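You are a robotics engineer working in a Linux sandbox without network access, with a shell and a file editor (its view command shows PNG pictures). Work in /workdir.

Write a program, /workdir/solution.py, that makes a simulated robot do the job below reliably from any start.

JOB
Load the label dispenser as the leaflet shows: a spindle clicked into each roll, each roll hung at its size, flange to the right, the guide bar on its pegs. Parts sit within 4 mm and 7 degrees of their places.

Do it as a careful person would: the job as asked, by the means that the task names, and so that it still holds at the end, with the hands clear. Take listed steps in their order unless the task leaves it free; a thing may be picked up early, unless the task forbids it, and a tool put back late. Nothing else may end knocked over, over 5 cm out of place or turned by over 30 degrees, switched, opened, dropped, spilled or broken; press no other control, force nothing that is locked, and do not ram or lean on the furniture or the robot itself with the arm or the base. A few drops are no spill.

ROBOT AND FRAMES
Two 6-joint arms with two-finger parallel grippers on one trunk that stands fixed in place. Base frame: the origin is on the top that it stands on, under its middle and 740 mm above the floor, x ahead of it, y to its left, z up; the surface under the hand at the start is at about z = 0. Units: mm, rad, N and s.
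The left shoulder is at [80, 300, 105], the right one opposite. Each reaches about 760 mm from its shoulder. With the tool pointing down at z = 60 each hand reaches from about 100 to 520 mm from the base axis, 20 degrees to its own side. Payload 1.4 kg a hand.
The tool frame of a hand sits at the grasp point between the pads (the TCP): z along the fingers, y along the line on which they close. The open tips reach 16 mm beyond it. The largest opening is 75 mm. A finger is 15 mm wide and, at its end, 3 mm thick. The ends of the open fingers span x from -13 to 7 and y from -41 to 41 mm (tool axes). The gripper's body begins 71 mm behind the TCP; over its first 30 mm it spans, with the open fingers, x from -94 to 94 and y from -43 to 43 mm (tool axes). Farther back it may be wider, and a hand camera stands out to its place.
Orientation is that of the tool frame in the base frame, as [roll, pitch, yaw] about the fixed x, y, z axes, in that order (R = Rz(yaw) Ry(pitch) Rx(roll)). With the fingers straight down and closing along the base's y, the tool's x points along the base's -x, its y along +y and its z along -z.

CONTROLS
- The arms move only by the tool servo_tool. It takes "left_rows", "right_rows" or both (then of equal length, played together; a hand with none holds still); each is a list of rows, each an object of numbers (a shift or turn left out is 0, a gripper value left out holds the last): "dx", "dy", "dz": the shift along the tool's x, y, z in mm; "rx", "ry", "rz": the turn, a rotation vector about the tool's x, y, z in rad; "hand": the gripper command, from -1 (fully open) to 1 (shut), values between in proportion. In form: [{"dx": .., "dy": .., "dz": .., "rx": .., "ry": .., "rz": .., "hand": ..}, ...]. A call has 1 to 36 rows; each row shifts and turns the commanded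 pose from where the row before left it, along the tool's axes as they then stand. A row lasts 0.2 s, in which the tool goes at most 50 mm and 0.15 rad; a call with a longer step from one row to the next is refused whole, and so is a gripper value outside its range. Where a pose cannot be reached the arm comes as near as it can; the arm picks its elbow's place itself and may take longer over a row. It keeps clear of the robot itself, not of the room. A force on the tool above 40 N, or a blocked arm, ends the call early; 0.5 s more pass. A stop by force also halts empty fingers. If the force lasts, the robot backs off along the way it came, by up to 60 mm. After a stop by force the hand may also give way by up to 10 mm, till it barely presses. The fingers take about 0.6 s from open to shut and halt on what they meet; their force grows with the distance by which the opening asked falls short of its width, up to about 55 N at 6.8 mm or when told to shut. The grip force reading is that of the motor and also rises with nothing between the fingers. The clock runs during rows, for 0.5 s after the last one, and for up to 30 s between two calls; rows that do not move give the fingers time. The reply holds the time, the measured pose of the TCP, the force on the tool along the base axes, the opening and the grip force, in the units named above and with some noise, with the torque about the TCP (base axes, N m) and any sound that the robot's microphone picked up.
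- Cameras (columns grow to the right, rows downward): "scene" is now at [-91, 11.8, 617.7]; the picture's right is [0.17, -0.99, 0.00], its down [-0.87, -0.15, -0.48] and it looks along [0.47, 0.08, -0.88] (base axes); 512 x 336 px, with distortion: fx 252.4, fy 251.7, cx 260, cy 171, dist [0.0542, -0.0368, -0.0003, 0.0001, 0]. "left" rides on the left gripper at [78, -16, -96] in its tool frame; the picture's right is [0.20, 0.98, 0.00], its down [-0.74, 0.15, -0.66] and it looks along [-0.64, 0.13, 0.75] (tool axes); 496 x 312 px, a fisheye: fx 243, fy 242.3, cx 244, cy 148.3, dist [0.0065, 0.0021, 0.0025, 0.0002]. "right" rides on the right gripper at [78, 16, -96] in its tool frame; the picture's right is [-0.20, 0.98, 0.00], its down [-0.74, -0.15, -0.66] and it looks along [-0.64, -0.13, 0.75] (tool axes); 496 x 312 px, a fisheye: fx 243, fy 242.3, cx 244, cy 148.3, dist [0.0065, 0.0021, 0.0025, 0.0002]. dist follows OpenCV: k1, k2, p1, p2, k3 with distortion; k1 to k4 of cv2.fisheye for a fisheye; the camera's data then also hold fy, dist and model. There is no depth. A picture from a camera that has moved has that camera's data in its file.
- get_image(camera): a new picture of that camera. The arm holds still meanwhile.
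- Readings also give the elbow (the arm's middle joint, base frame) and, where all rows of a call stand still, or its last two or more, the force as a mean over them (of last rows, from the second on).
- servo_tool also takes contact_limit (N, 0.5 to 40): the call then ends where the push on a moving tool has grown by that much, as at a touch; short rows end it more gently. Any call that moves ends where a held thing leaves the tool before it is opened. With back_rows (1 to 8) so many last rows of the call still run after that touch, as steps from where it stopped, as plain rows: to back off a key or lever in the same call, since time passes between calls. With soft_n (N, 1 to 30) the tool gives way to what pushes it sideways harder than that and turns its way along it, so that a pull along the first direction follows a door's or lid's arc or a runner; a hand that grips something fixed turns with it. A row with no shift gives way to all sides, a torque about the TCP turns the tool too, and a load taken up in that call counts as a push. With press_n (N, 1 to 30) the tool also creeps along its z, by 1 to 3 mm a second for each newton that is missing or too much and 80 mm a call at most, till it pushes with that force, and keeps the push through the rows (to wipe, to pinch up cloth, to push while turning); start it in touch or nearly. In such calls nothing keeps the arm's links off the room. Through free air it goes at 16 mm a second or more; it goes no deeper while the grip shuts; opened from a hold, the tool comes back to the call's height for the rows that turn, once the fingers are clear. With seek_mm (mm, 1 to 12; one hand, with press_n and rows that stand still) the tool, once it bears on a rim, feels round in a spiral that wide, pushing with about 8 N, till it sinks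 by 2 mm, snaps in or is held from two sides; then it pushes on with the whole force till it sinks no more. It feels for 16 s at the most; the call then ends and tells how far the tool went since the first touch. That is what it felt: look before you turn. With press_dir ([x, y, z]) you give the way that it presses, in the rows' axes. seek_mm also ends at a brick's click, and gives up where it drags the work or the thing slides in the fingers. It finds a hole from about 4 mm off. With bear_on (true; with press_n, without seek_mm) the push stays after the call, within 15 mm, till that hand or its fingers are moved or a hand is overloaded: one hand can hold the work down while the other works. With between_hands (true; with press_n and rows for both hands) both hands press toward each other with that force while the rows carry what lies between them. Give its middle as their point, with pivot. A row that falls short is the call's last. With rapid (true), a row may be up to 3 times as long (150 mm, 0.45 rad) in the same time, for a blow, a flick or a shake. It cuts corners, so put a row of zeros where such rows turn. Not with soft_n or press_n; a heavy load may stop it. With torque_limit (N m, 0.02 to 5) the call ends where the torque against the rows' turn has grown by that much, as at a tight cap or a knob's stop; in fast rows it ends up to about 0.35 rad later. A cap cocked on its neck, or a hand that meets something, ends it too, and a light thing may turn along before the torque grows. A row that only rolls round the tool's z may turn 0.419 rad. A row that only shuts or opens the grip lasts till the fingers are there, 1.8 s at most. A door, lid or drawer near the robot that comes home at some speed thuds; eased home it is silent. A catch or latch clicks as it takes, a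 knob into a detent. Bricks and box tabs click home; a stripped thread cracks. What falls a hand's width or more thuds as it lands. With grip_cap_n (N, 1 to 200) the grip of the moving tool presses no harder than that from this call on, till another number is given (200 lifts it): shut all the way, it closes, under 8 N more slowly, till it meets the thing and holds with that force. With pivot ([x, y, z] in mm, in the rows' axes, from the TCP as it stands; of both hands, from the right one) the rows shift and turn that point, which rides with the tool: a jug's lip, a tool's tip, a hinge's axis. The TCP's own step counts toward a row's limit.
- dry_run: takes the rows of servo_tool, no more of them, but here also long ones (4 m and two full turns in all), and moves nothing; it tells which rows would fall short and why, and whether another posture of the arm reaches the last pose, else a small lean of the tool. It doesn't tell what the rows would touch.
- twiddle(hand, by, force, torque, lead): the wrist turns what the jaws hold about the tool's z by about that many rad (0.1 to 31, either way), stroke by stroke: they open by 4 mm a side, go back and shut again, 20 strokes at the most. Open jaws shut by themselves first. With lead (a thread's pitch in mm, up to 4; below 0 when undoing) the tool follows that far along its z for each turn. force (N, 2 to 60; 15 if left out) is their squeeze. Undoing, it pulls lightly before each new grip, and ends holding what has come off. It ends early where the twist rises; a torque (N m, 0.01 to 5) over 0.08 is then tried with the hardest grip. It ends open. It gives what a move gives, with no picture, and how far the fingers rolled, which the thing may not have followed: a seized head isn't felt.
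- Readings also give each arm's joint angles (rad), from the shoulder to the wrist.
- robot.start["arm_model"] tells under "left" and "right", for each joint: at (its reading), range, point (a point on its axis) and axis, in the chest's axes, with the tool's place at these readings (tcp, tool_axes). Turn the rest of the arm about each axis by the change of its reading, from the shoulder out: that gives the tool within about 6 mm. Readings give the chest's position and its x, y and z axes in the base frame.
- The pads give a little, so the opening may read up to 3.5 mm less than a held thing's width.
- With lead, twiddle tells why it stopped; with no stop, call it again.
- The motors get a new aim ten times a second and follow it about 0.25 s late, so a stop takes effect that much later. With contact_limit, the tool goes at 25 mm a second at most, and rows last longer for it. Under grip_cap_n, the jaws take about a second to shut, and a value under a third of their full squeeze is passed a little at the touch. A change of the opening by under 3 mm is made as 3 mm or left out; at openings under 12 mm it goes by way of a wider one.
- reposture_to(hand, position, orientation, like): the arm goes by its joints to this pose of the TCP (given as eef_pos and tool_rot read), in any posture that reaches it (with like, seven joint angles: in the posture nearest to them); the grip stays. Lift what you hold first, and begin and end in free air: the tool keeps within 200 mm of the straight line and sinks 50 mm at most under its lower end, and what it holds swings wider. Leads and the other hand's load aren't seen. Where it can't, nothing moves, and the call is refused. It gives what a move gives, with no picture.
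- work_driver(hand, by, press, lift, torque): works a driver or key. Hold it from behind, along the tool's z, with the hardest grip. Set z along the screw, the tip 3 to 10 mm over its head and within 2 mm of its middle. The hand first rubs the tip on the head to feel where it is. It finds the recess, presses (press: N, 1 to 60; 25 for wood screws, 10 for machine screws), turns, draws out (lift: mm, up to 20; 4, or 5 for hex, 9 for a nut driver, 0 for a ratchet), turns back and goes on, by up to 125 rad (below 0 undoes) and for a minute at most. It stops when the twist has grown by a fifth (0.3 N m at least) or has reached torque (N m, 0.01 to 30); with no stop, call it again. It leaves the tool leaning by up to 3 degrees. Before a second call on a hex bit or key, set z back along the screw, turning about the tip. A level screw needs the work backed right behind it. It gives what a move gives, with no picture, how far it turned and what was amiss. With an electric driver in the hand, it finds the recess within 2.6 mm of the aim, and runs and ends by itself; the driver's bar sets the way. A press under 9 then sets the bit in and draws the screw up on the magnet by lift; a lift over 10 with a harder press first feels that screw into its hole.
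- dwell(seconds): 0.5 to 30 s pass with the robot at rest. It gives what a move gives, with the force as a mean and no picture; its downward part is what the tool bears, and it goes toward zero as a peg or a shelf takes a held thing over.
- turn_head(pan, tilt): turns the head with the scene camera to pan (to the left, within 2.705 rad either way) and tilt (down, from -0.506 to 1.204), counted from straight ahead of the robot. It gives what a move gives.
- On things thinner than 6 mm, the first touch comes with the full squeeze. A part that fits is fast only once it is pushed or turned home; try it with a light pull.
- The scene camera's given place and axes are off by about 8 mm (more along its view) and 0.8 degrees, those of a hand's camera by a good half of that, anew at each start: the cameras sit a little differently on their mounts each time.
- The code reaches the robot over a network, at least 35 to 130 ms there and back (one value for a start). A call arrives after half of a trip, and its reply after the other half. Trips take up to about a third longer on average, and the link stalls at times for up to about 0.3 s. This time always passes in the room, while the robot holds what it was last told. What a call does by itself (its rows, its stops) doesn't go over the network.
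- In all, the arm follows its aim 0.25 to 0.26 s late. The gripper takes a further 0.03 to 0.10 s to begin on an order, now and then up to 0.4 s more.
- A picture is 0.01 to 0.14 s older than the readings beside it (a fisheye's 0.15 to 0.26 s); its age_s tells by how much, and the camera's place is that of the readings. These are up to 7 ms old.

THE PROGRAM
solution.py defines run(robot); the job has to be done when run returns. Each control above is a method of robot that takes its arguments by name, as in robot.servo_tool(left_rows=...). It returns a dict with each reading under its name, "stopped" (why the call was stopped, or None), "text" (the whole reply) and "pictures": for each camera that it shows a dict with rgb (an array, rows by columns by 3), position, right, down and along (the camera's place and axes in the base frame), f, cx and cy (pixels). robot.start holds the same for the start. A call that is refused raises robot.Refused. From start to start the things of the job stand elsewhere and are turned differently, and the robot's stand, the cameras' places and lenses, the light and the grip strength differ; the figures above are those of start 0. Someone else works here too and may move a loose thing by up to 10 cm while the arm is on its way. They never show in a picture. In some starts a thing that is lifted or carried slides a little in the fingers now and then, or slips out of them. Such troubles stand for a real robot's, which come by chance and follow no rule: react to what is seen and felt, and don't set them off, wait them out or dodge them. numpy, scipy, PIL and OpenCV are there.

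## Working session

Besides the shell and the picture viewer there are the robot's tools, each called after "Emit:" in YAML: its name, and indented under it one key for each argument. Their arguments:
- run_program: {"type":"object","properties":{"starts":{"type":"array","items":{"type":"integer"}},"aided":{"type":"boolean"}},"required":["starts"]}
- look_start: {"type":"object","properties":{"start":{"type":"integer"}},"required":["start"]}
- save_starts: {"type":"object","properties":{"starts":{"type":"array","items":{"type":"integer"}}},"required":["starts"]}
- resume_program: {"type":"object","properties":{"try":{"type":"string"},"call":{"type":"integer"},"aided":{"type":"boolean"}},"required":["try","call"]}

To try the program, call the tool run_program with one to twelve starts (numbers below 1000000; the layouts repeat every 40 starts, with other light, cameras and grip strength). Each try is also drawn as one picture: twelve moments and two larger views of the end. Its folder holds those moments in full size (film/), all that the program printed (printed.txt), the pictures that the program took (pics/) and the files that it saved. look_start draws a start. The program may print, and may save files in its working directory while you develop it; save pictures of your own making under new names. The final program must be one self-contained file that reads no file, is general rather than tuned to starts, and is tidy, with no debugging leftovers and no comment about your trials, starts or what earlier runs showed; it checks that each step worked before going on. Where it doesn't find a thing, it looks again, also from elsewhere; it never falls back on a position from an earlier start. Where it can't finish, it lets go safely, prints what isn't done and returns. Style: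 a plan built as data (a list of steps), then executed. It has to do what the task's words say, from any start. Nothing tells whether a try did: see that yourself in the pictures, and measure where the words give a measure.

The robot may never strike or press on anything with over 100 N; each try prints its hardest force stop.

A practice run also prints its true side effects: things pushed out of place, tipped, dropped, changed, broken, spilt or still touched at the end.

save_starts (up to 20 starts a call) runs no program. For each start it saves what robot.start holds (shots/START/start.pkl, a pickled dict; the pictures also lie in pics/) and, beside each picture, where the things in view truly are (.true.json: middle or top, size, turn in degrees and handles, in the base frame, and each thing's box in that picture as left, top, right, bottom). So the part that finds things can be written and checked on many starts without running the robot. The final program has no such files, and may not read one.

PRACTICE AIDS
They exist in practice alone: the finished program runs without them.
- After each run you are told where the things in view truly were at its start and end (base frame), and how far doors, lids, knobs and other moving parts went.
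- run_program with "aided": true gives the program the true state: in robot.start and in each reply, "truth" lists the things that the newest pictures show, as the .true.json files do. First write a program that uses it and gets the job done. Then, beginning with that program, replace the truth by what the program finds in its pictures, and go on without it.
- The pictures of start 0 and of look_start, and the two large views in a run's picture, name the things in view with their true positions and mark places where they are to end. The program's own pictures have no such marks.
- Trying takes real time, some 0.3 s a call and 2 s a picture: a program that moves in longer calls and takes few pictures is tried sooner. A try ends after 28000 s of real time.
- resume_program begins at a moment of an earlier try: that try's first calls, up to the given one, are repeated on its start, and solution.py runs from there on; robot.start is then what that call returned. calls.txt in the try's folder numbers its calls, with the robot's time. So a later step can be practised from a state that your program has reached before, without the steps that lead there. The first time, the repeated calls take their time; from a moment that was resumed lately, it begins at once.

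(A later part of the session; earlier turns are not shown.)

```bash
cd /workdir && cat src/f_find.py src/g_cell.py
```

```text
# ---------------------------------------------------------------- finding things in a picture

CELL = 4.0
GROUND = np.moveaxis(np.mgrid[-60:760:CELL, -700:760:CELL, 0:1][..., 0], 0, -1)
LEAFLET_LEAN, LEAFLET_HEIGHT = 0.5, 275.0
POST = Drum(50, 0, 40, 560)
STAND = [box((-250, 56), (-56, 56), (0, 32)), box((18, 102), (196, 404), (0, 8)), box((18, 102), (-404, -196), (0, 8))]
DESK = box((-900, 1200), (-1200, 1200), (-100, 0))
Sighting = namedtuple("Sighting", "score T seen")


def fences(view):
    """Solids for what bounds the desk: the leaning leaflets, the back wall and the wall on the left."""
    wood = ndimage.binary_opening((sample(view.like("desk"), view.pixels(GROUND)) > 0) & view.shows(GROUND))
    parts = ndimage.label(wood)[0]
    wood = (np.bincount(parts.ravel()) > 1500)[parts] & wood
    xs, ys = GROUND[:, 0, 0], GROUND[0, :, 1]
    foot = ndimage.grey_closing(np.maximum((wood * xs[:, None]).max(0), 400), int(110 / CELL))
    wall = np.percentile((wood * ys).max(1)[(xs > 220) & (xs < 600)], 70)
    solids = [box((foot.max() + 5, 1200), (-900, 900), (0, 900)), box((-400, 900), (wall, wall + 300), (0, 900))]
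    for k in range(0, len(ys) - 6, 6):
        x = foot[k:k + 7].min()
        if x < foot.max() - 40 and ys[k] < wall - 30:
            solids.append(Solid([(x + d, y, z) for y in ys[[k, k + 6]] for d, z in (
                (0, 0), (LEAFLET_LEAN * LEAFLET_HEIGHT, LEAFLET_HEIGHT), (300, LEAFLET_HEIGHT), (300, 0))]))
    return solids


def spots(view, colour, size, count):
    """Places over the desk where the colour stands out in a patch of about this size."""
    level = GROUND + (0, 0, BLOCK_HEIGHT + 4)
    like = np.maximum(sample(view.like(colour), view.pixels(level)), 0) * view.shows(level) * (level[..., 0] < 600)
    like = ndimage.gaussian_filter(like, size / CELL / 4) - ndimage.gaussian_filter(like, size / CELL / 2)
    peaks = (like == ndimage.maximum_filter(like, int(size / CELL))) & (like > 0.04)
    return level[peaks][np.argsort(-like[peaks])][:count]


def resting(shape, place, R, level=0.0):
    """The pose at this place in which the shape, turned by R, touches the level."""
    return pose(R, (place[0], place[1], level - (shape.corners @ R[2]).min()))


def leans(*tilts):
    """Turns that lean z by so many degrees, in so many directions."""
    return [frame((0, 0, 0), heading(a, tilt * DEG))[:3, :3] for tilt, n in tilts for a in around(n)]


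def yaws(n, part=1.0):
    return [turn(a * part * EZ)[:3, :3] for a in around(n)]


FLAT = spread((12, 12, 1.2), (0.4, 0.4, 8))
LOOSE = spread((8, 8, 5), 10)


def pin_down(view, shape, T, allowed, level=True):
    """The shape fitted from T on, with a score from 0 to 1."""
    blurs = (3, 2, 1.4, 1, 0.8, 0.7) if apart(T, view.T) < 400 else (1.5, 1, 0.8, 0.7)
    found = fit(view, shape, T, allowed, blurs)
    share = max(match(view, shape, found.T, 0, level)[1], 0)
    return Sighting(float(np.sqrt(share * found.support)), found.T, found.seen)


RESTS = {SPINDLE: [(67, 14.7), (0, 28), (0, 30)], **{shape: [(0, 10), (0, 28), (90, 28)] for shape in ROLLS.values()},
         **{shape: [(0, 28), (90, SLOT_HEIGHT), (90, 28)] for shape in LOADED.values()}}     # tilt in degrees, height


def steadied(view, shape, sighting):
    """The sighting, held to a known way of resting if that suits the picture as well."""
    eye, place, axis = view.T[:3, 3], sighting.T[:3, 3], sighting.T[:3, 2]
    for tilt, height in sorted(RESTS.get(shape, ()), key=lambda rest: abs(rest[1] - place[2])):
        if abs(angle_between(axis, EZ) / DEG - tilt) < 17 and abs(place[2] - height) < 8:
            way = np.arctan2(axis[1], axis[0])
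            T = frame(place + (place - eye) * (height - place[2]) / (place[2] - eye[2]), heading(way, tilt * DEG))
            held = pin_down(view, shape, T, spread((6, 6, 1), (0.7, 0.7, 8)))
            if held.score > sighting.score - 0.06:
                return held
    return sighting


Kind = namedtuple("Kind", "colour size turns allowed least")
KINDS = {
    DISPENSER: Kind("grey", 130, yaws(36), FLAT, 0.5),
    LOADING_BLOCK: Kind("pine", 110, yaws(24, 0.5), FLAT, 0.2),
    SPINDLE_BLOCK: Kind("pine", 110, yaws(24, 0.5), FLAT, 0.2),
    BAR: Kind("red", 120, yaws(36, 0.5), spread((12, 12, 3), (1, 1, 8)), 0.35),
    CONE: Kind("white", 36, yaws(1), FLAT, 0.55),
    DISH: Kind("grey", 56, yaws(1), FLAT, 0.6),
    SPINDLE: Kind("orange", 36, leans((0, 1), (67, 16), (135, 8)), LOOSE, 0.4),
    **{shape: Kind(colour, 56, leans((0, 1), (20, 6), (36, 10), (62, 10), (90, 12)), LOOSE, 0.45)
       for colour, shape in ROLLS.items()},
    **{shape: Kind(colour, 56, leans((0, 1), (35, 10), (90, 16), (145, 10)), LOOSE, 0.45)
       for colour, shape in LOADED.items()},
}


def find_at(view, shape, place, reach, others):
    """The shape near this place, in whichever way it rests on the desk or on the others (a Room)."""
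    kind, guesses = KINDS[shape], []
    for R in kind.turns:
        start = resting(shape, place, R)
        guesses.append(match(view, shape, start, reach))
        if kind.allowed is LOOSE and R[2, 2] > 0.99:
            guesses.append(match(view, shape, shift(0, 0, 2.5 if shape is SPINDLE else BLOCK_HEIGHT) @ start, reach))
    sightings = [Sighting(0.0, start, 0.0)]
    for _, share, T in sorted(guesses, key=lambda guess: -guess[0]):
        if share > 0.1 and len(sightings) < 5 and credible(shape, T, others):
            sightings.append(pin_down(view, shape, match(view, shape, T, 4)[2], kind.allowed))
    return max((s._replace(score=s.score * min(1, s.seen / 0.6)) for s in sightings), key=lambda s: s.score)


def credible(shape, T, others):
    """Whether the shape at T lies neither deep in one of the others nor in the air."""
    if KINDS[shape].allowed is not LOOSE:
        return min(s.distance(np.array([[*T[:2, 3], 4]]))[0] for s in others.solids) > 0
    standing = T[2, 2] > 0.97 and shape not in ROLLS.values()
    limbs = limbs_of(shape)
    room = others.clearance([(limb, T) for limb in (limbs[:2] if standing else limbs)], 25, -99)
    return room > -7 and (room < 8 + 14 * standing or apply(T, shape.corners)[:, 2].min() < 1)


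def find(view, shapes, others):
    """A sighting, or None, for each of these shapes; where two claim one place, the surer gets it."""
    claims = [(find_at(view, shape, place, 0.55 * KINDS[shape].size, others), shape) for shape in set(shapes)
              for place in spots(view, KINDS[shape].colour, KINDS[shape].size, 20)]
    found = [None] * len(shapes)
    for new, shape in sorted(claims, key=lambda claim: -claim[0].score):
        vacant = [k for k, old in enumerate(found) if not old and shapes[k] is shape]
        if vacant and new.score > KINDS[shape].least and all(apart(new.T, old.T) > 27 for old in found if old):
            found[vacant[0]] = new
    return found


# ---------------------------------------------------------------- the work cell: what is where

TURNS = Rotation.random(6000, random_state=0).as_matrix()
SIGHTS = np.random.default_rng(0).uniform((-0.6, -0.5, 0.8), (0.6, -0.15, 1.2), (len(TURNS), 3))
HEAD = (0.0, 1.05)
BASE_SHAPES = (DISPENSER, LOADING_BLOCK, SPINDLE_BLOCK)
INVENTORY = [("dispenser", DISPENSER), ("loading block", LOADING_BLOCK), ("spindle block", SPINDLE_BLOCK),
             ("guide bar", BAR), *((f"{colour} roll", shape) for colour, shape in ROLLS.items()),
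             *[("spindle", SPINDLE), ("cone holder", CONE), ("cone dish", DISH)] * 3]
SEARCH_PLACES = [(x, s * y) for s in (1, -1) for x, y in ((400, 100), (180, 100), (250, 300), (450, 330), (300, 500), (60, 480))]
CLUTTER = [box((190, 700), (-700, 700), (0, 55)), box((60, 190), (-190, 190), (0, 55))]    # whatever may lie about


def poses_with(points, at):
    """Tool poses in all orientations, each of which brings its point of the tool's frame to a place."""
    poses = np.tile(np.eye(4), (len(TURNS), 1, 1))
    poses[:, :3, :3], poses[:, :3, 3] = TURNS, at - (TURNS @ points[..., None])[..., 0]
    return poses


class Cell:
    """The two arms, the cameras and all that is known to stand around them."""

    def __init__(self, robot):
        self.robot = robot
        self.arms = {side: Arm(robot, side) for side in BASES}
        self.things, self.fences = [Thing(*entry) for entry in INVENTORY], []
        self.head_error, self.subjects = np.eye(4), ()       # subjects: the things being worked on
        self.calibrated = self.checked = False
        self.woods = {camera: wood_tones(picture) for camera, picture in robot.start["pictures"].items()}

    def __getitem__(self, name):
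        return next(thing for thing in self.things if thing.name == name)

    def other(self, arm):
        return next(a for a in self.arms.values() if a is not arm)

    def holder(self, thing):
        return next((arm for arm in self.arms.values() if arm.load is thing), None)

    def solids(self, *but):
        """Of the things at rest."""
        return [s for thing in self.things if thing not in but and not self.holder(thing) for s in thing.solids()]

    def room(self, *but, extra=()):
        return Room([DESK, POST, *STAND, *self.fences, *self.solids(*but), *extra])

    def go(self, arm, q, margin=15.0):
        """Takes the arm to a posture, round whatever is in the way."""
        other = self.other(arm)
        extra = other.solids() + solids_of([(limb, other.T @ at) for limb, at in other.burden()])
        arm.move(route(arm, q, self.room(extra=extra + CLUTTER), margin))

    def park(self, arm):
        if np.abs(arm.q - HOME).max() > 0.1:
            self.go(arm, HOME)

    def rest(self):
        reply = self.robot.dwell(seconds=0.6)
        for arm in self.arms.values():
            arm.read(reply)

    def snap(self, camera):
        self.rest()
        picture = self.robot.get_image(camera=camera)["pictures"][camera]
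        self.woods[camera] = np.vstack([self.woods[camera], wood_tones(picture)])
        return Shot(camera, picture, {side: (arm.q, arm.width) for side, arm in self.arms.items()})

    def eye(self, shot):
        if shot.camera == "scene":
            return camera_pose(shot.picture) @ self.head_error
        arm = self.arms[shot.camera]
        return arm.frames(shot.arms[arm.side][0])[4] @ arm.mount

    def view(self, shot):
        """The picture, as far as the robot itself and the fences leave it free."""
        view = View(shot.picture, self.eye(shot), np.median(self.woods[shot.camera], axis=0))
        for side, arm in self.arms.items():
            solids = arm.solids(*shot.arms[side])
            view = view.behind(solids[-len(ARM):], 8).behind(solids[:-len(ARM)], 1 if side == shot.camera else 2)
        return view.behind(STAND, 8).behind(self.fences, 0)

    def look(self, camera):
        return self.view(self.snap(camera))

    def viewpoints(self, arm, target, distance):
        """Postures from which the hand's camera sees the target over the fingers, and how good each view is."""
        rays = unit(SIGHTS * (1, 1, 0) + EZ) @ arm.mount[:3, :3].T
        postures = arm.solve(poses_with(arm.mount[:3, 3] + distance * SIGHTS[:, 2:] * rays, target))
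        slopes = -(TURNS[:, 2] * rays).sum(1)
        good = (arm.leeway(postures) > 0.08) & (slopes > 0.55)
        return postures[good], (slopes - 0.3 * SIGHTS[:, 0] ** 2)[good]

    def peer(self, arm, target, distance, unlike=()):
        """Brings the hand's camera over the target, to another place than the postures in unlike."""
        postures, slopes = self.viewpoints(arm, target, distance)
        cost = np.linalg.norm((postures - arm.q) * EFFORT, axis=1) - 6 * slopes
        for q in unlike:
            cost += 4 * (np.linalg.norm(postures - q, axis=1) < 0.9)
        other = self.other(arm).solids()
        room = self.room(extra=other + CLUTTER)
        for q in postures[np.argsort(cost)]:
            eye = (arm.frames(q)[4] @ arm.mount)[:3, 3]
            if (arm.clearance(q, room, OPEN, arm.burden(), 16, 15) > 15
                    and all(s.entry(eye, (target - eye)[None], 10)[0] > 1 for s in arm.solids(q)[-len(ARM):] + other)):
                return self.go(arm, q)
        raise Trouble(f"the {arm.side} camera cannot be brought over the place")

    def unhidden(self, view, *things):
        """The view of these things, as far as the others leave it free."""
        held = [(limb, arm.T @ at) for arm in self.arms.values() if arm.load not in things for limb, at in arm.burden()]
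        return view.behind(self.solids(*things), -1).behind(solids_of(held), 2)

    def supports(self, *things):
        """What these things may rest on, and cannot lie in."""
        flat = KINDS[things[0].shape].allowed is not LOOSE
        return Room([POST, *STAND, *self.fences,
                     *self.solids(*things, *(t for t in self.things if flat and t.shape not in BASE_SHAPES))])

    def carries(self, base, rider):
        if base.shape not in BASE_SHAPES or rider.T is None or rider.T[2, 3] < 15 or self.holder(rider):
            return False
        place, corners = apply(inv(base.T), rider.T[:3, 3])[:2], base.shape.corners[:, :2]
        return ((corners.min(0) < place) & (place < corners.max(0))).all()

    def settle(self, thing, T):
        """Notes a new pose; what rests on the thing goes along."""
        T = aligned(thing.shape, T, thing.T)
        for rider in [rider for rider in self.things if self.carries(thing, rider)]:
            rider.T = T @ inv(thing.T) @ rider.T
        level = KINDS[thing.shape].allowed is LOOSE and T[2, 2] > np.cos(5 * DEG)
        thing.T = frame(T[:3, 3], EZ, T[:3, 1]) if level else T

    def search(self, view, things):
        """Looks for these things all over the view."""
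        flat = [[thing] for thing in things if thing.shape in (*BASE_SHAPES, BAR)]
        small = [thing for thing in things if [thing] not in flat]
        for thing in things:
            thing.T, thing.near = None, False
        for group in flat + [small] * bool(small) + [group for group in flat if small]:
            found = find(self.unhidden(view, *group), [thing.shape for thing in group], self.supports(*group))
            for thing, sighting in zip(group, found):
                thing.T = sighting.T if sighting else thing.T
        for thing in small:
            if thing.T is not None:
                self.sight(view, thing)

    def sight(self, view, thing):
        """Measures a resting thing near its known place; tells whether it was made out there."""
        shape, kind, start = thing.shape, KINDS[thing.shape], thing.T
        view = self.unhidden(view, thing)
        if kind.allowed is FLAT:
            start = resting(shape, start[:, 3], frame(start[:3, 3], EZ, start[:3, 1])[:3, :3])
        starts = [start, match(view, shape, start, 14)[2]]
        best = max((pin_down(view, shape, T, kind.allowed) for T in starts), key=lambda s: s.score)
        if best.score < 0.5 or not thing.near:
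            rival = find_at(view, shape, start[:3, 3], 30, self.supports(thing))
            best = rival if rival.score > best.score + 0.15 * thing.near else best
        best = steadied(view, shape, best)
        if thing.near and kind.allowed is LOOSE:
            kept = pin_down(view, shape, start, spread(1.5, 1.5))
            best = kept if kept.score > best.score - 0.04 else best
        seen = best.score > kind.least
        if seen:
            self.settle(thing, best.T)
            thing.near = apart(view.T, best.T) < 330 and best.score > kind.least + 0.1 * (not thing.near)
        trace(*[] if 'cone' in thing.name else ["  sight"], thing.name, best.score, best.T[:3, 3], round(angle_between(best.T[:3, 2], EZ) / DEG))
        return seen

    def shown(self, view, thing):
        """Which part of the thing the view would show."""
        points = apply(thing.T, thing.shape.outline(apply(inv(thing.T), view.T[:3, 3]))[:, :3])
        return self.unhidden(view, thing).shows(points).mean()

    def vanished(self, view, thing):
        """Whether the view shows the thing's place without it."""
        return self.shown(view, thing) > 0.5 and match(self.unhidden(view, thing), thing.shape, thing.T, 9)[1] < 0.15

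    def watch(self, arm, target):
        """Looks with the hand's camera: measures what the hand holds, the target, and what lies around it."""
        view = self.look(arm.side)
        if arm.load:
            self.measure(view, arm)
        nearby = [thing for thing in self.things if thing.T is not None and not self.holder(thing)
                  and apart(thing.T, target.T) < (220 if thing.shape in BASE_SHAPES else 130)]
        for thing in nearby:
            if thing is target or self.vanished(view, thing) or self.carries(thing, target):
                if not self.sight(view, thing) and thing is target:
                    thing.near = False
                    raise Trouble(f"the {thing.name} is not where it was")
            elif not thing.near and self.shown(view, thing) > 0.6:
                self.sight(view, thing)

    def measure(self, view, holder):
        """How the held thing sits between the holder's fingers."""
        shape, start = holder.load.shape, holder.T @ holder.grip.T
        view, allowed = self.unhidden(view, holder.load), spread((4, 2, 4), (2, 8, 2), holder.T)
        starts = [start] + [match(view, shape, start @ turn(tilt * DEG * start[:3, :3].T @ holder.T[:3, 1]), 8, False)[2]
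                            for tilt in (0, -12, 12)]
        best = max((pin_down(view, shape, T, allowed, False) for T in starts), key=lambda s: s.score)
        trace("  in hand", best.score, gap(inv(holder.T) @ aligned(shape, best.T, start), holder.grip.T) * [1, 1, 1, 57, 57, 57])
        if best.score < 0.4:
            raise Trouble(f"the {holder.load.name} does not sit in the {holder.side} hand as it did")
        holder.grip = Grip(inv(holder.T) @ aligned(shape, best.T, start), holder.grip.width)

    def survey(self):
        """Checks all resting things from the head, and searches for those that are gone."""
        for arm in self.arms.values():
            self.park(arm)
        view = self.look("scene")
        for base in self.things[:len(BASE_SHAPES)]:
            if base.T is not None and not self.still_there(view, base):
                old = base.T
                self.search(view, [base])
                new, base.T = base.T, old
                self.settle(base, old if new is None else new)
        self.search(view, [thing for thing in self.things if not self.holder(thing) and (
            thing.T is None or not (thing.shape in BASE_SHAPES or self.still_there(view, thing)))])

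    def still_there(self, view, thing):
        old, near = thing.T, thing.near
        if self.shown(view, thing) < 0.5:
            return near or not thing.failures
        seen = self.sight(view, thing)
        if seen and near and apart(old, thing.T) < 9:
            self.settle(thing, old)
            thing.near = True
        return seen

    def hunt(self, thing):
        """Looks for the thing from the head, then with the hands all over the desk."""
        self.survey()
        for x, y in SEARCH_PLACES:
            arm = self.arms["left" if y > 0 else "right"]
            if thing.T is None:
                self.park(self.other(arm))
                with suppress(Trouble):
                    self.peer(arm, np.array([x, y, 0]), 330)
                    self.search(self.look(arm.side), [thing])
        if thing.T is None:
            raise Trouble(f"the {thing.name} is not to be found")

    def inspect(self, thing):
        """Has the nearer hand look at the thing from close by."""
        free = [arm for arm in self.arms.values() if not arm.load] or list(self.arms.values())
        arm = min(free, key=lambda a: norm(thing.T[:3, 3] - BASES[a.side]))
        self.park(self.other(arm))
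        self.peer(arm, thing.T[:3, 3], 260 if thing.shape in (*BASE_SHAPES, BAR) else 200, thing.viewed[-2:])
        thing.viewed.append(arm.q)
        self.watch(arm, thing)

    def confirm(self, *things):
        """Takes a close look at the first of these things that needs one; tells whether there was such a one."""
        for thing in things:
            if not thing.near and not self.holder(thing):
                if thing.T is None:
                    self.hunt(thing)
                self.inspect(thing)
                return True
        return False


Shot = namedtuple("Shot", "camera picture arms")
```

```bash
cd /workdir && cat src/i_grips.py src/j_skills.py
```

```text
# ---------------------------------------------------------------- ways to hold things and to pass them on

BACK, LIFT = 60.0, 60.0         # from how far a hand closes in; how far it lifts what it takes
PAD, DEEP_PAD = (-0.5, 0, 9), (-3, 0, 2)
SPINS = np.array([turn(a * EZ) for a in around(24)])


def round_grips(shape, holds):
    """Grips from all sides. A hold: the places along the axis, of which the first that leaves the hand off the rest of
    the thing is taken, the width there, the point on the pads, and a cost."""
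    room, grips = Room(shape.solids), []
    for (places, width, pad, cost), tilt in itertools.product(holds, range(-180, 180, 15)):
        end_on = shape is SPINDLE and 10 < tilt % 180 < 65      # the hand's camera looks along the axis
        for z in places:
            T = shift(*pad) @ turn((180 - tilt) * DEG * EY) @ shift(0, 0, -z)
            if room.clearance(hand_limbs("left", inv(T), width + 5), 2, 1.4) > 1.4:
                grips.append(Grip(T, width, cost + 0.15 * (tilt % 90 > 0) + 0.15 * (tilt % 30 > 0) + 0.8 * end_on))
                break
    return grips


@lru_cache(maxsize=None)
def grips_of(shape):
    rim = [((0,), 56, DEEP_PAD, 0), ((0,), 56, PAD, 0.3), ((3,), 56, PAD, 0.7)]
    upper, lower = np.arange(19.8, 23.5, 0.8), -np.arange(17.5, 21, 0.8)
    if shape is BAR:        # the fingers have to fit between two hanging rolls
        return [Grip(shift(-2, 0, 14.5) @ turn((180 + tilt) * DEG * EY) @ shift(x + gap), 14)
                for x, tilt in ((34, 15), (42, 8), (50, 0)) for gap in (0, -SLOT_PITCH)]
    if shape is SPINDLE:
        return round_grips(shape, [(upper, 11.6, PAD, 0), (lower, 11.6, PAD, 0.2), ((-1, -2, -3, -4), 22.6, PAD, 0),
                                   ((9.8,), 40, PAD, 1)])
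    if shape in ROLLS.values():
        return round_grips(shape, rim + [((6,), 56, PAD, 1.3), ((-3,), 56, PAD, 0.7)])
    return round_grips(shape, rim + [(upper + SEATED, 11.6, PAD, 0), (lower - SEATED, 11.6, PAD, 0.2)])


def spins_of(shape):
    return SPINS[::12] if shape is BAR else SPINS


Stance = namedtuple("Stance", "cost arm grip T")


def stance(arm, shape, T, grip, opening, room):
    """The best tool pose for taking up, or letting go of, a thing at T with this grip; None if there is none."""
    poses = T @ spins_of(shape) @ inv(grip.T)
    paths = [poses, poses @ shift(0, 0, -25), poses @ shift(0, 0, -BACK), shift(0, 0, 25) @ poses, shift(0, 0, LIFT) @ poses]
    postures = arm.solve(np.array(paths))
    leeways = arm.leeway(postures).min(0)
    costs = grip.cost + 3 * (1 + poses[:, 2, 2]) + 4 * poses[:, 2, 1] ** 2 + 0.04 / np.maximum(leeways, 1e-3)
    best = None
    for k in sorted(np.flatnonzero(leeways > 0.02), key=lambda k: costs[k]):
        if best and costs[k] + 0.5 > best.cost:
            break
        free = 8.0
        for step, width in enumerate([opening] * 3 + [grip.width] * 3):
            if free > 1.2:
                free = arm.clearance(postures[step % 5, k], room, width, (), free, 1.2)
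        if free > 1.2 and (not best or costs[k] + 4 / free < best.cost):
            best = Stance(costs[k] + 4 / free, arm, grip, poses[k])
    return best


def ways_to_take(cell, thing):
    """Stances, the best first; after troubles with the thing, others get their chance."""
    room, chance = cell.room(thing), np.random.default_rng(thing.failures)
    takes = filter(None, (stance(arm, thing.shape, thing.T, grip, grip.opening, room)
                          for grip in grips_of(thing.shape) for arm in cell.arms.values() if not arm.load))
    takes = [take._replace(cost=take.cost + chance.uniform(0, thing.failures / 2)) for take in takes]
    return sorted(takes, key=lambda take: take.cost)


@lru_cache(maxsize=None)
def handshakes(side, held, taken):
    """Poses of the taker's tool in the giver's frame in which the two hands stay apart, each with its gap."""
    if (held.T[2, :3] @ taken.T[2, :3] > 0.9) or abs(held.T[2, 2] + taken.T[2, 2]) > 1.75:
        return []
    taker = next(s for s in BASES if s != side)
    giver = Room(solids_of(hand_limbs(side, np.eye(4), held.width) + hand_limbs(side, np.eye(4), held.release)[-6:]))
    found = []
    for between in held.T @ SPINS[::2] @ inv(taken.T):
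        free = 12.0 if between[2, 2] < 0.35 else 0
        for T, width in ((between, taken.width), (between, taken.opening), (between @ shift(0, 0, -30), taken.opening),
                         (shift(0, 0, 20) @ between, taken.width), (shift(0, 0, 45) @ between, taken.width)):
            if free > 3:
                free = giver.clearance(hand_limbs(taker, T, width), free, 3)
        if free > 3:
            found.append((free, between))
    return found


MEETING_PLACES = np.array([(300, 0, 170), (250, 0, 230), (350, 0, 200), (300, 70, 190), (300, -70, 190)])
PASS_COST = 3.0
Meeting = namedtuple("Meeting", "cost giver posture taken between")


class Planner:
    """Finds the fewest passes from hand to hand after which a thing can be put where it is to go."""

    def __init__(self, cell, thing, goal):
        self.cell, self.thing, self.goal, self.room = cell, thing, goal, cell.room(thing)
        self.wide = cell.room(thing, extra=CLUTTER)
        for name in ("ending", "onward", "offers", "meeting"):
            setattr(self, name, lru_cache(maxsize=None)(getattr(self, name)))

    def ending(self, arm, grip):
        """How this grip puts the thing down."""
        return stance(arm, self.thing.shape, self.goal.pose(), grip, grip.release, self.room)

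    def offers(self, arm, grip):
        """Tool poses and postures in which the arm can hold the thing out."""
        poses = np.vstack([poses_with(grip.T[:3, 3], place) for place in MEETING_PLACES])
        poses = poses[arm.leeway(arm.solve(poses)) > 0.12]
        poses = poses[arm.leeway(arm.solve(poses @ shift(0, 0, -BACK))) > 0.05]
        return poses, arm.solve(poses)

    def meeting(self, giver, held, taken):
        taker, options = self.cell.other(giver), []
        for free, between in handshakes(giver.side, held, taken):
            poses, postures = self.offers(giver, held)
            ends, starts = taker.solve(poses @ between), taker.solve(poses @ between @ shift(0, 0, -BACK))
            leeways = np.minimum(np.minimum(taker.leeway(ends), taker.leeway(starts) + 0.05), giver.leeway(postures))
            effort = np.linalg.norm((postures - giver.q) * EFFORT, axis=1) + np.linalg.norm((ends - HOME) * EFFORT, axis=1)
            options += [(PASS_COST / 2 + taken.cost + 8 / free + 0.1 / leeways[k] + 0.2 * effort[k], postures[k], ends[k], starts[k], between)
                        for k in np.flatnonzero(leeways > 0.1)]
        for cost, posture, end, start, between in sorted(options, key=lambda option: option[0])[:25]:
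            solids, eye = giver.solids(posture, held.width), (taker.frames(start)[4] @ taker.mount)[:3, 3]
            middle = (giver.frames(posture)[4] @ held.T)[:3, 3]
            if (giver.clearance(posture, self.wide, held.release, (), 16, 15) > 15
                    and all(taker.clearance(q, self.wide, taken.opening, (), 16, 15) > 15 for q in (end, start))
                    and taker.clearance(end, Room(solids[-len(ARM):]), taken.opening, (), 11, 10) > 10
                    and all(s.entry(eye, (middle - eye)[None])[0] > 0.93 for s in solids)):
                return Meeting(cost, giver, posture, taken, between)

    def onward(self, arm, grip, passes):
        """The cost of getting the thing down from this grip with so many passes, and the first step; or None."""
        if not passes:
            return self.ending(arm, grip) and (self.ending(arm, grip).cost, self.ending(arm, grip))
        takers = [(self.onward(self.cell.other(arm), g, passes - 1), g) for g in grips_of(self.thing.shape)
                  if g.cost < 0.5 and handshakes(arm.side, grip, g)]
        best = None
        for rest, taken in sorted((t for t in takers if t[0]), key=lambda t: t[0][0]):
            meeting = not (best and rest[0] + 1 > best[0]) and self.meeting(arm, grip, taken)
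            if meeting and (not best or rest[0] + meeting.cost < best[0]):
                best = rest[0] + meeting.cost, meeting
        return best

    def next_step(self):
        """A stance in which to take the thing up or put it down, or a meeting in which to pass it on."""
        thing, holder, ways = self.thing, self.cell.holder(self.thing), []
        takes = [] if holder else ways_to_take(self.cell, thing)
        for passes in range(4):
            if holder:
                ways += filter(None, [self.onward(holder, holder.grip, passes)])
            rests = ((take, self.onward(take.arm, take.grip, passes)) for take in takes)
            ways += itertools.islice(((take.cost + rest[0], take) for take, rest in rests if rest), 4)
            if ways and (passes or min(cost for cost, _ in ways) < 3 + PASS_COST):
                return min(ways, key=lambda way: way[0])[1]
        raise Trouble(f"no grip serves to move the {thing.name}")


# ---------------------------------------------------------------- taking, passing and putting

FEELERS = ((-2, 0), (2, 0), (0, 2), (0, -2))     # where to try next when a thing does not go in, in mm


class Goal:
    """A pose on a base. The thing enters it from so far above, and may drop the last few mm into it."""

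    def __init__(self, base, local, entry, drop=0.0):
        self.base, self.local, self.entry, self.drop = base, shift(0, 0, drop) @ local, entry - drop, drop

    def pose(self):
        return self.base.T @ self.local


def hover(cell, arm, T):
    """Brings the tool to T, with the other arm out of the way."""
    cell.park(cell.other(arm))
    if differs(arm.T, T, 8, 4):
        cell.go(arm, arm.solve(T))


def close_in(arm, T, within):
    """From behind T along the fingers to T."""
    arm.glide(T @ shift(0, 0, -26), within, 20)
    arm.glide(T @ shift(0, 0, -10))
    if arm.glide(T, within) > 4:
        raise Trouble(f"something holds the {arm.side} hand back")


def shut(arm, thing, grip):
    arm.send([{"hand": 1}, {}])
    trace("  shut", arm.side, arm.width)
    if not arm.holds(grip):
        arm.open_to(grip.opening)
        raise Trouble(f"the {arm.side} hand missed the {thing.name}")


def let_go(arm):
    width, arm.load = arm.grip.release, None
    arm.open_to(width)
    arm.glide(arm.T @ shift(0, 0, -BACK), pace=22)


def take(cell, thing, take):
    """Grasps a resting thing; tells whether it lay as planned for."""
    arm, planned = take.arm, thing.T
    arm.open_to(take.grip.opening)
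    hover(cell, arm, take.T @ shift(0, 0, -BACK))
    cell.watch(arm, thing)
    if differs(thing.T, planned, 5, 9):
        return False
    T = thing.T @ inv(planned) @ take.T
    close_in(arm, T, 1.2)
    shut(arm, thing, take.grip)
    T = inv(arm.T) @ thing.T
    arm.load, arm.grip = thing, Grip(aligned(thing.shape, pose(take.grip.T[:3, :3], T[:3, 3] * (1, 0, 1)), T), take.grip.width)
    return True


def lift(cell, arm):
    arm.glide(shift(0, 0, 20) @ arm.T, pace=8)
    arm.glide(shift(0, 0, LIFT - 20) @ arm.T, pace=20)
    cell.measure(cell.look(arm.side), arm)


def pass_on(cell, thing, meeting):
    giver, taker = meeting.giver, cell.other(meeting.giver)
    cell.park(taker)
    cell.go(giver, meeting.posture)
    taker.open_to(meeting.taken.opening)
    planned = giver.T @ meeting.between
    cell.go(taker, taker.solve(planned @ shift(0, 0, -BACK)))
    cell.measure(cell.look(giver.side), giver)
    view, start = cell.unhidden(cell.look(taker.side), thing), giver.T @ giver.grip.T
    seen = max((pin_down(view, thing.shape, T, spread(2.5, 1.5), False)
                for T in (start, match(view, thing.shape, start, 8, False)[2])), key=lambda s: s.score)
    T = aligned(thing.shape, seen.T, planned @ meeting.taken.T) @ inv(meeting.taken.T)
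    trace("  pass", seen.score, gap(seen.T, start) * [1, 1, 1, 57, 57, 57], gap(T, planned) * [1, 1, 1, 57, 57, 57])
    if seen.score < 0.4 or differs(T, planned, 8, 9):
        raise Trouble(f"the {thing.name} is not held out as planned")
    close_in(taker, T, 1.0)
    shut(taker, thing, meeting.taken)
    taker.load, taker.grip = thing, meeting.taken
    let_go(giver)
    cell.measure(cell.look(taker.side), taker)
    cell.park(giver)


def lower(arm, T):
    """Down to T in short steps; gives the height that is left where the thing meets something first."""
    left, stalls = arm.T[2, 3] - T[2, 3], 0
    while left > 1.3 and stalls < 2:
        arm.glide(shift(0, 0, max(left - 8, -0.5)) @ T, pace=6)
        before, left = left, arm.T[2, 3] - T[2, 3]
        stalls = stalls + 1 if before - left < 0.25 * min(before, 8) else 0
        trace("   lower", gap(arm.T, T)[:3], arm.force)
    return left


def put(cell, thing, goal, ending):
    """Sets the held thing down at its goal, still in the grip; tells whether all stood as planned for."""
    arm = ending.arm
    hover(cell, arm, shift(0, 0, LIFT) @ ending.T)
    for height in (goal.entry + 3, goal.entry)[goal.entry < 20:]:
        cell.watch(arm, goal.base)
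        T = aligned(thing.shape, goal.pose(), arm.T @ arm.grip.T) @ inv(arm.grip.T)
        if differs(T, ending.T, 6, 5):
            return False
        arm.glide(shift(0, 0, height) @ T, 0.7 if height == goal.entry else None)
    ahead = unit((T[:3, 3] - (T @ arm.mount)[:3, 3]) * (1, 1, 0))       # the way in which the camera is least sure
    left = lower(arm, T)
    for along, across in FEELERS:
        if left > 3:
            aim = pose(None, along * ahead + across * np.cross(EZ, ahead)) @ T
            arm.glide(shift(0, 0, left + 4) @ aim, 0.9)
            left = lower(arm, aim)
    if left > 3:
        arm.glide(shift(0, 0, LIFT) @ T)
        raise Trouble(f"the {thing.name} stops {left:.0f} mm above its place")
    thing.T = aligned(thing.shape, shift(0, 0, -goal.drop) @ goal.pose(), arm.T @ arm.grip.T)
    thing.near = True
    return True


def set_aside(cell, arm):
    """Lays what the hand holds on a free spot of the desk, as low as it goes."""
    thing, grip = arm.load, arm.grip
    hand = np.vstack([apply(T, limb.points) for limb, T in hand_limbs(arm.side, np.eye(4), grip.release)])
    turns = TURNS[TURNS[:, 2, 2] < -0.4]
    heights = np.maximum(2 - (turns[:, 2] @ apply(grip.T, thing.shape.corners).T).min(1), 5 - (turns[:, 2] @ hand.T).min(1))
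    lowest = np.argsort(heights + turns[:, 2] @ grip.T[:3, 3])[:40]
    places = sorted(itertools.product(range(150, 460, 30), range(-450, 460, 30)), key=lambda p: norm(p - arm.T[:2, 3]))
    room, others = cell.room(thing), Room([POST, *STAND, *cell.fences, *cell.solids(thing)])
    for margin, k, place in itertools.product((30, 10), lowest, places):
        T = pose(turns[k], (*place, heights[k]))
        postures = arm.solve(np.array([T, shift(0, 0, LIFT) @ T, T @ shift(0, 0, -BACK)]))
        if (arm.leeway(postures).min() > 0.05
                and others.clearance([(limb, T @ at) for limb, at in arm.burden()], margin + 1, margin) > margin
                and all(arm.clearance(q, room, grip.release, (), 4, 3) > 3 for q in postures)):
            hover(cell, arm, shift(0, 0, LIFT) @ T)
            arm.glide(shift(0, 0, 25) @ T)
            lower(arm, T)
            thing.T, thing.near = arm.T @ grip.T, False
            return let_go(arm)
    raise Trouble(f"there is no room to lay the {thing.name} down")


def empty_hands(cell, but=None):
    for arm in cell.arms.values():
        if arm.load not in (None, but):
            set_aside(cell, arm)


def clear_away(cell, thing):
    empty_hands(cell)
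    if not cell.confirm(thing):
        takes = ways_to_take(cell, thing)
        if not takes:
            raise Trouble(f"the {thing.name} is in the way")
        if take(cell, thing, takes[0]):
            lift(cell, takes[0].arm)
            set_aside(cell, takes[0].arm)


def advance(cell, thing, goal):
    """Does the next part of getting the thing to its goal: a look, a grasp, a pass or the setting down."""
    empty_hands(cell, thing)
    cell.subjects = thing, goal.base
    if cell.confirm(goal.base, thing):
        return
    step = Planner(cell, thing, goal).next_step()
    trace(thing.name, lambda: say(cell, thing, step))
    if isinstance(step, Meeting):
        pass_on(cell, thing, step)
    elif not cell.holder(thing):
        if take(cell, thing, step):
            lift(cell, step.arm)
    elif put(cell, thing, goal, step):
        let_go(step.arm)
        with suppress(Trouble):
            cell.watch(step.arm, thing)
```

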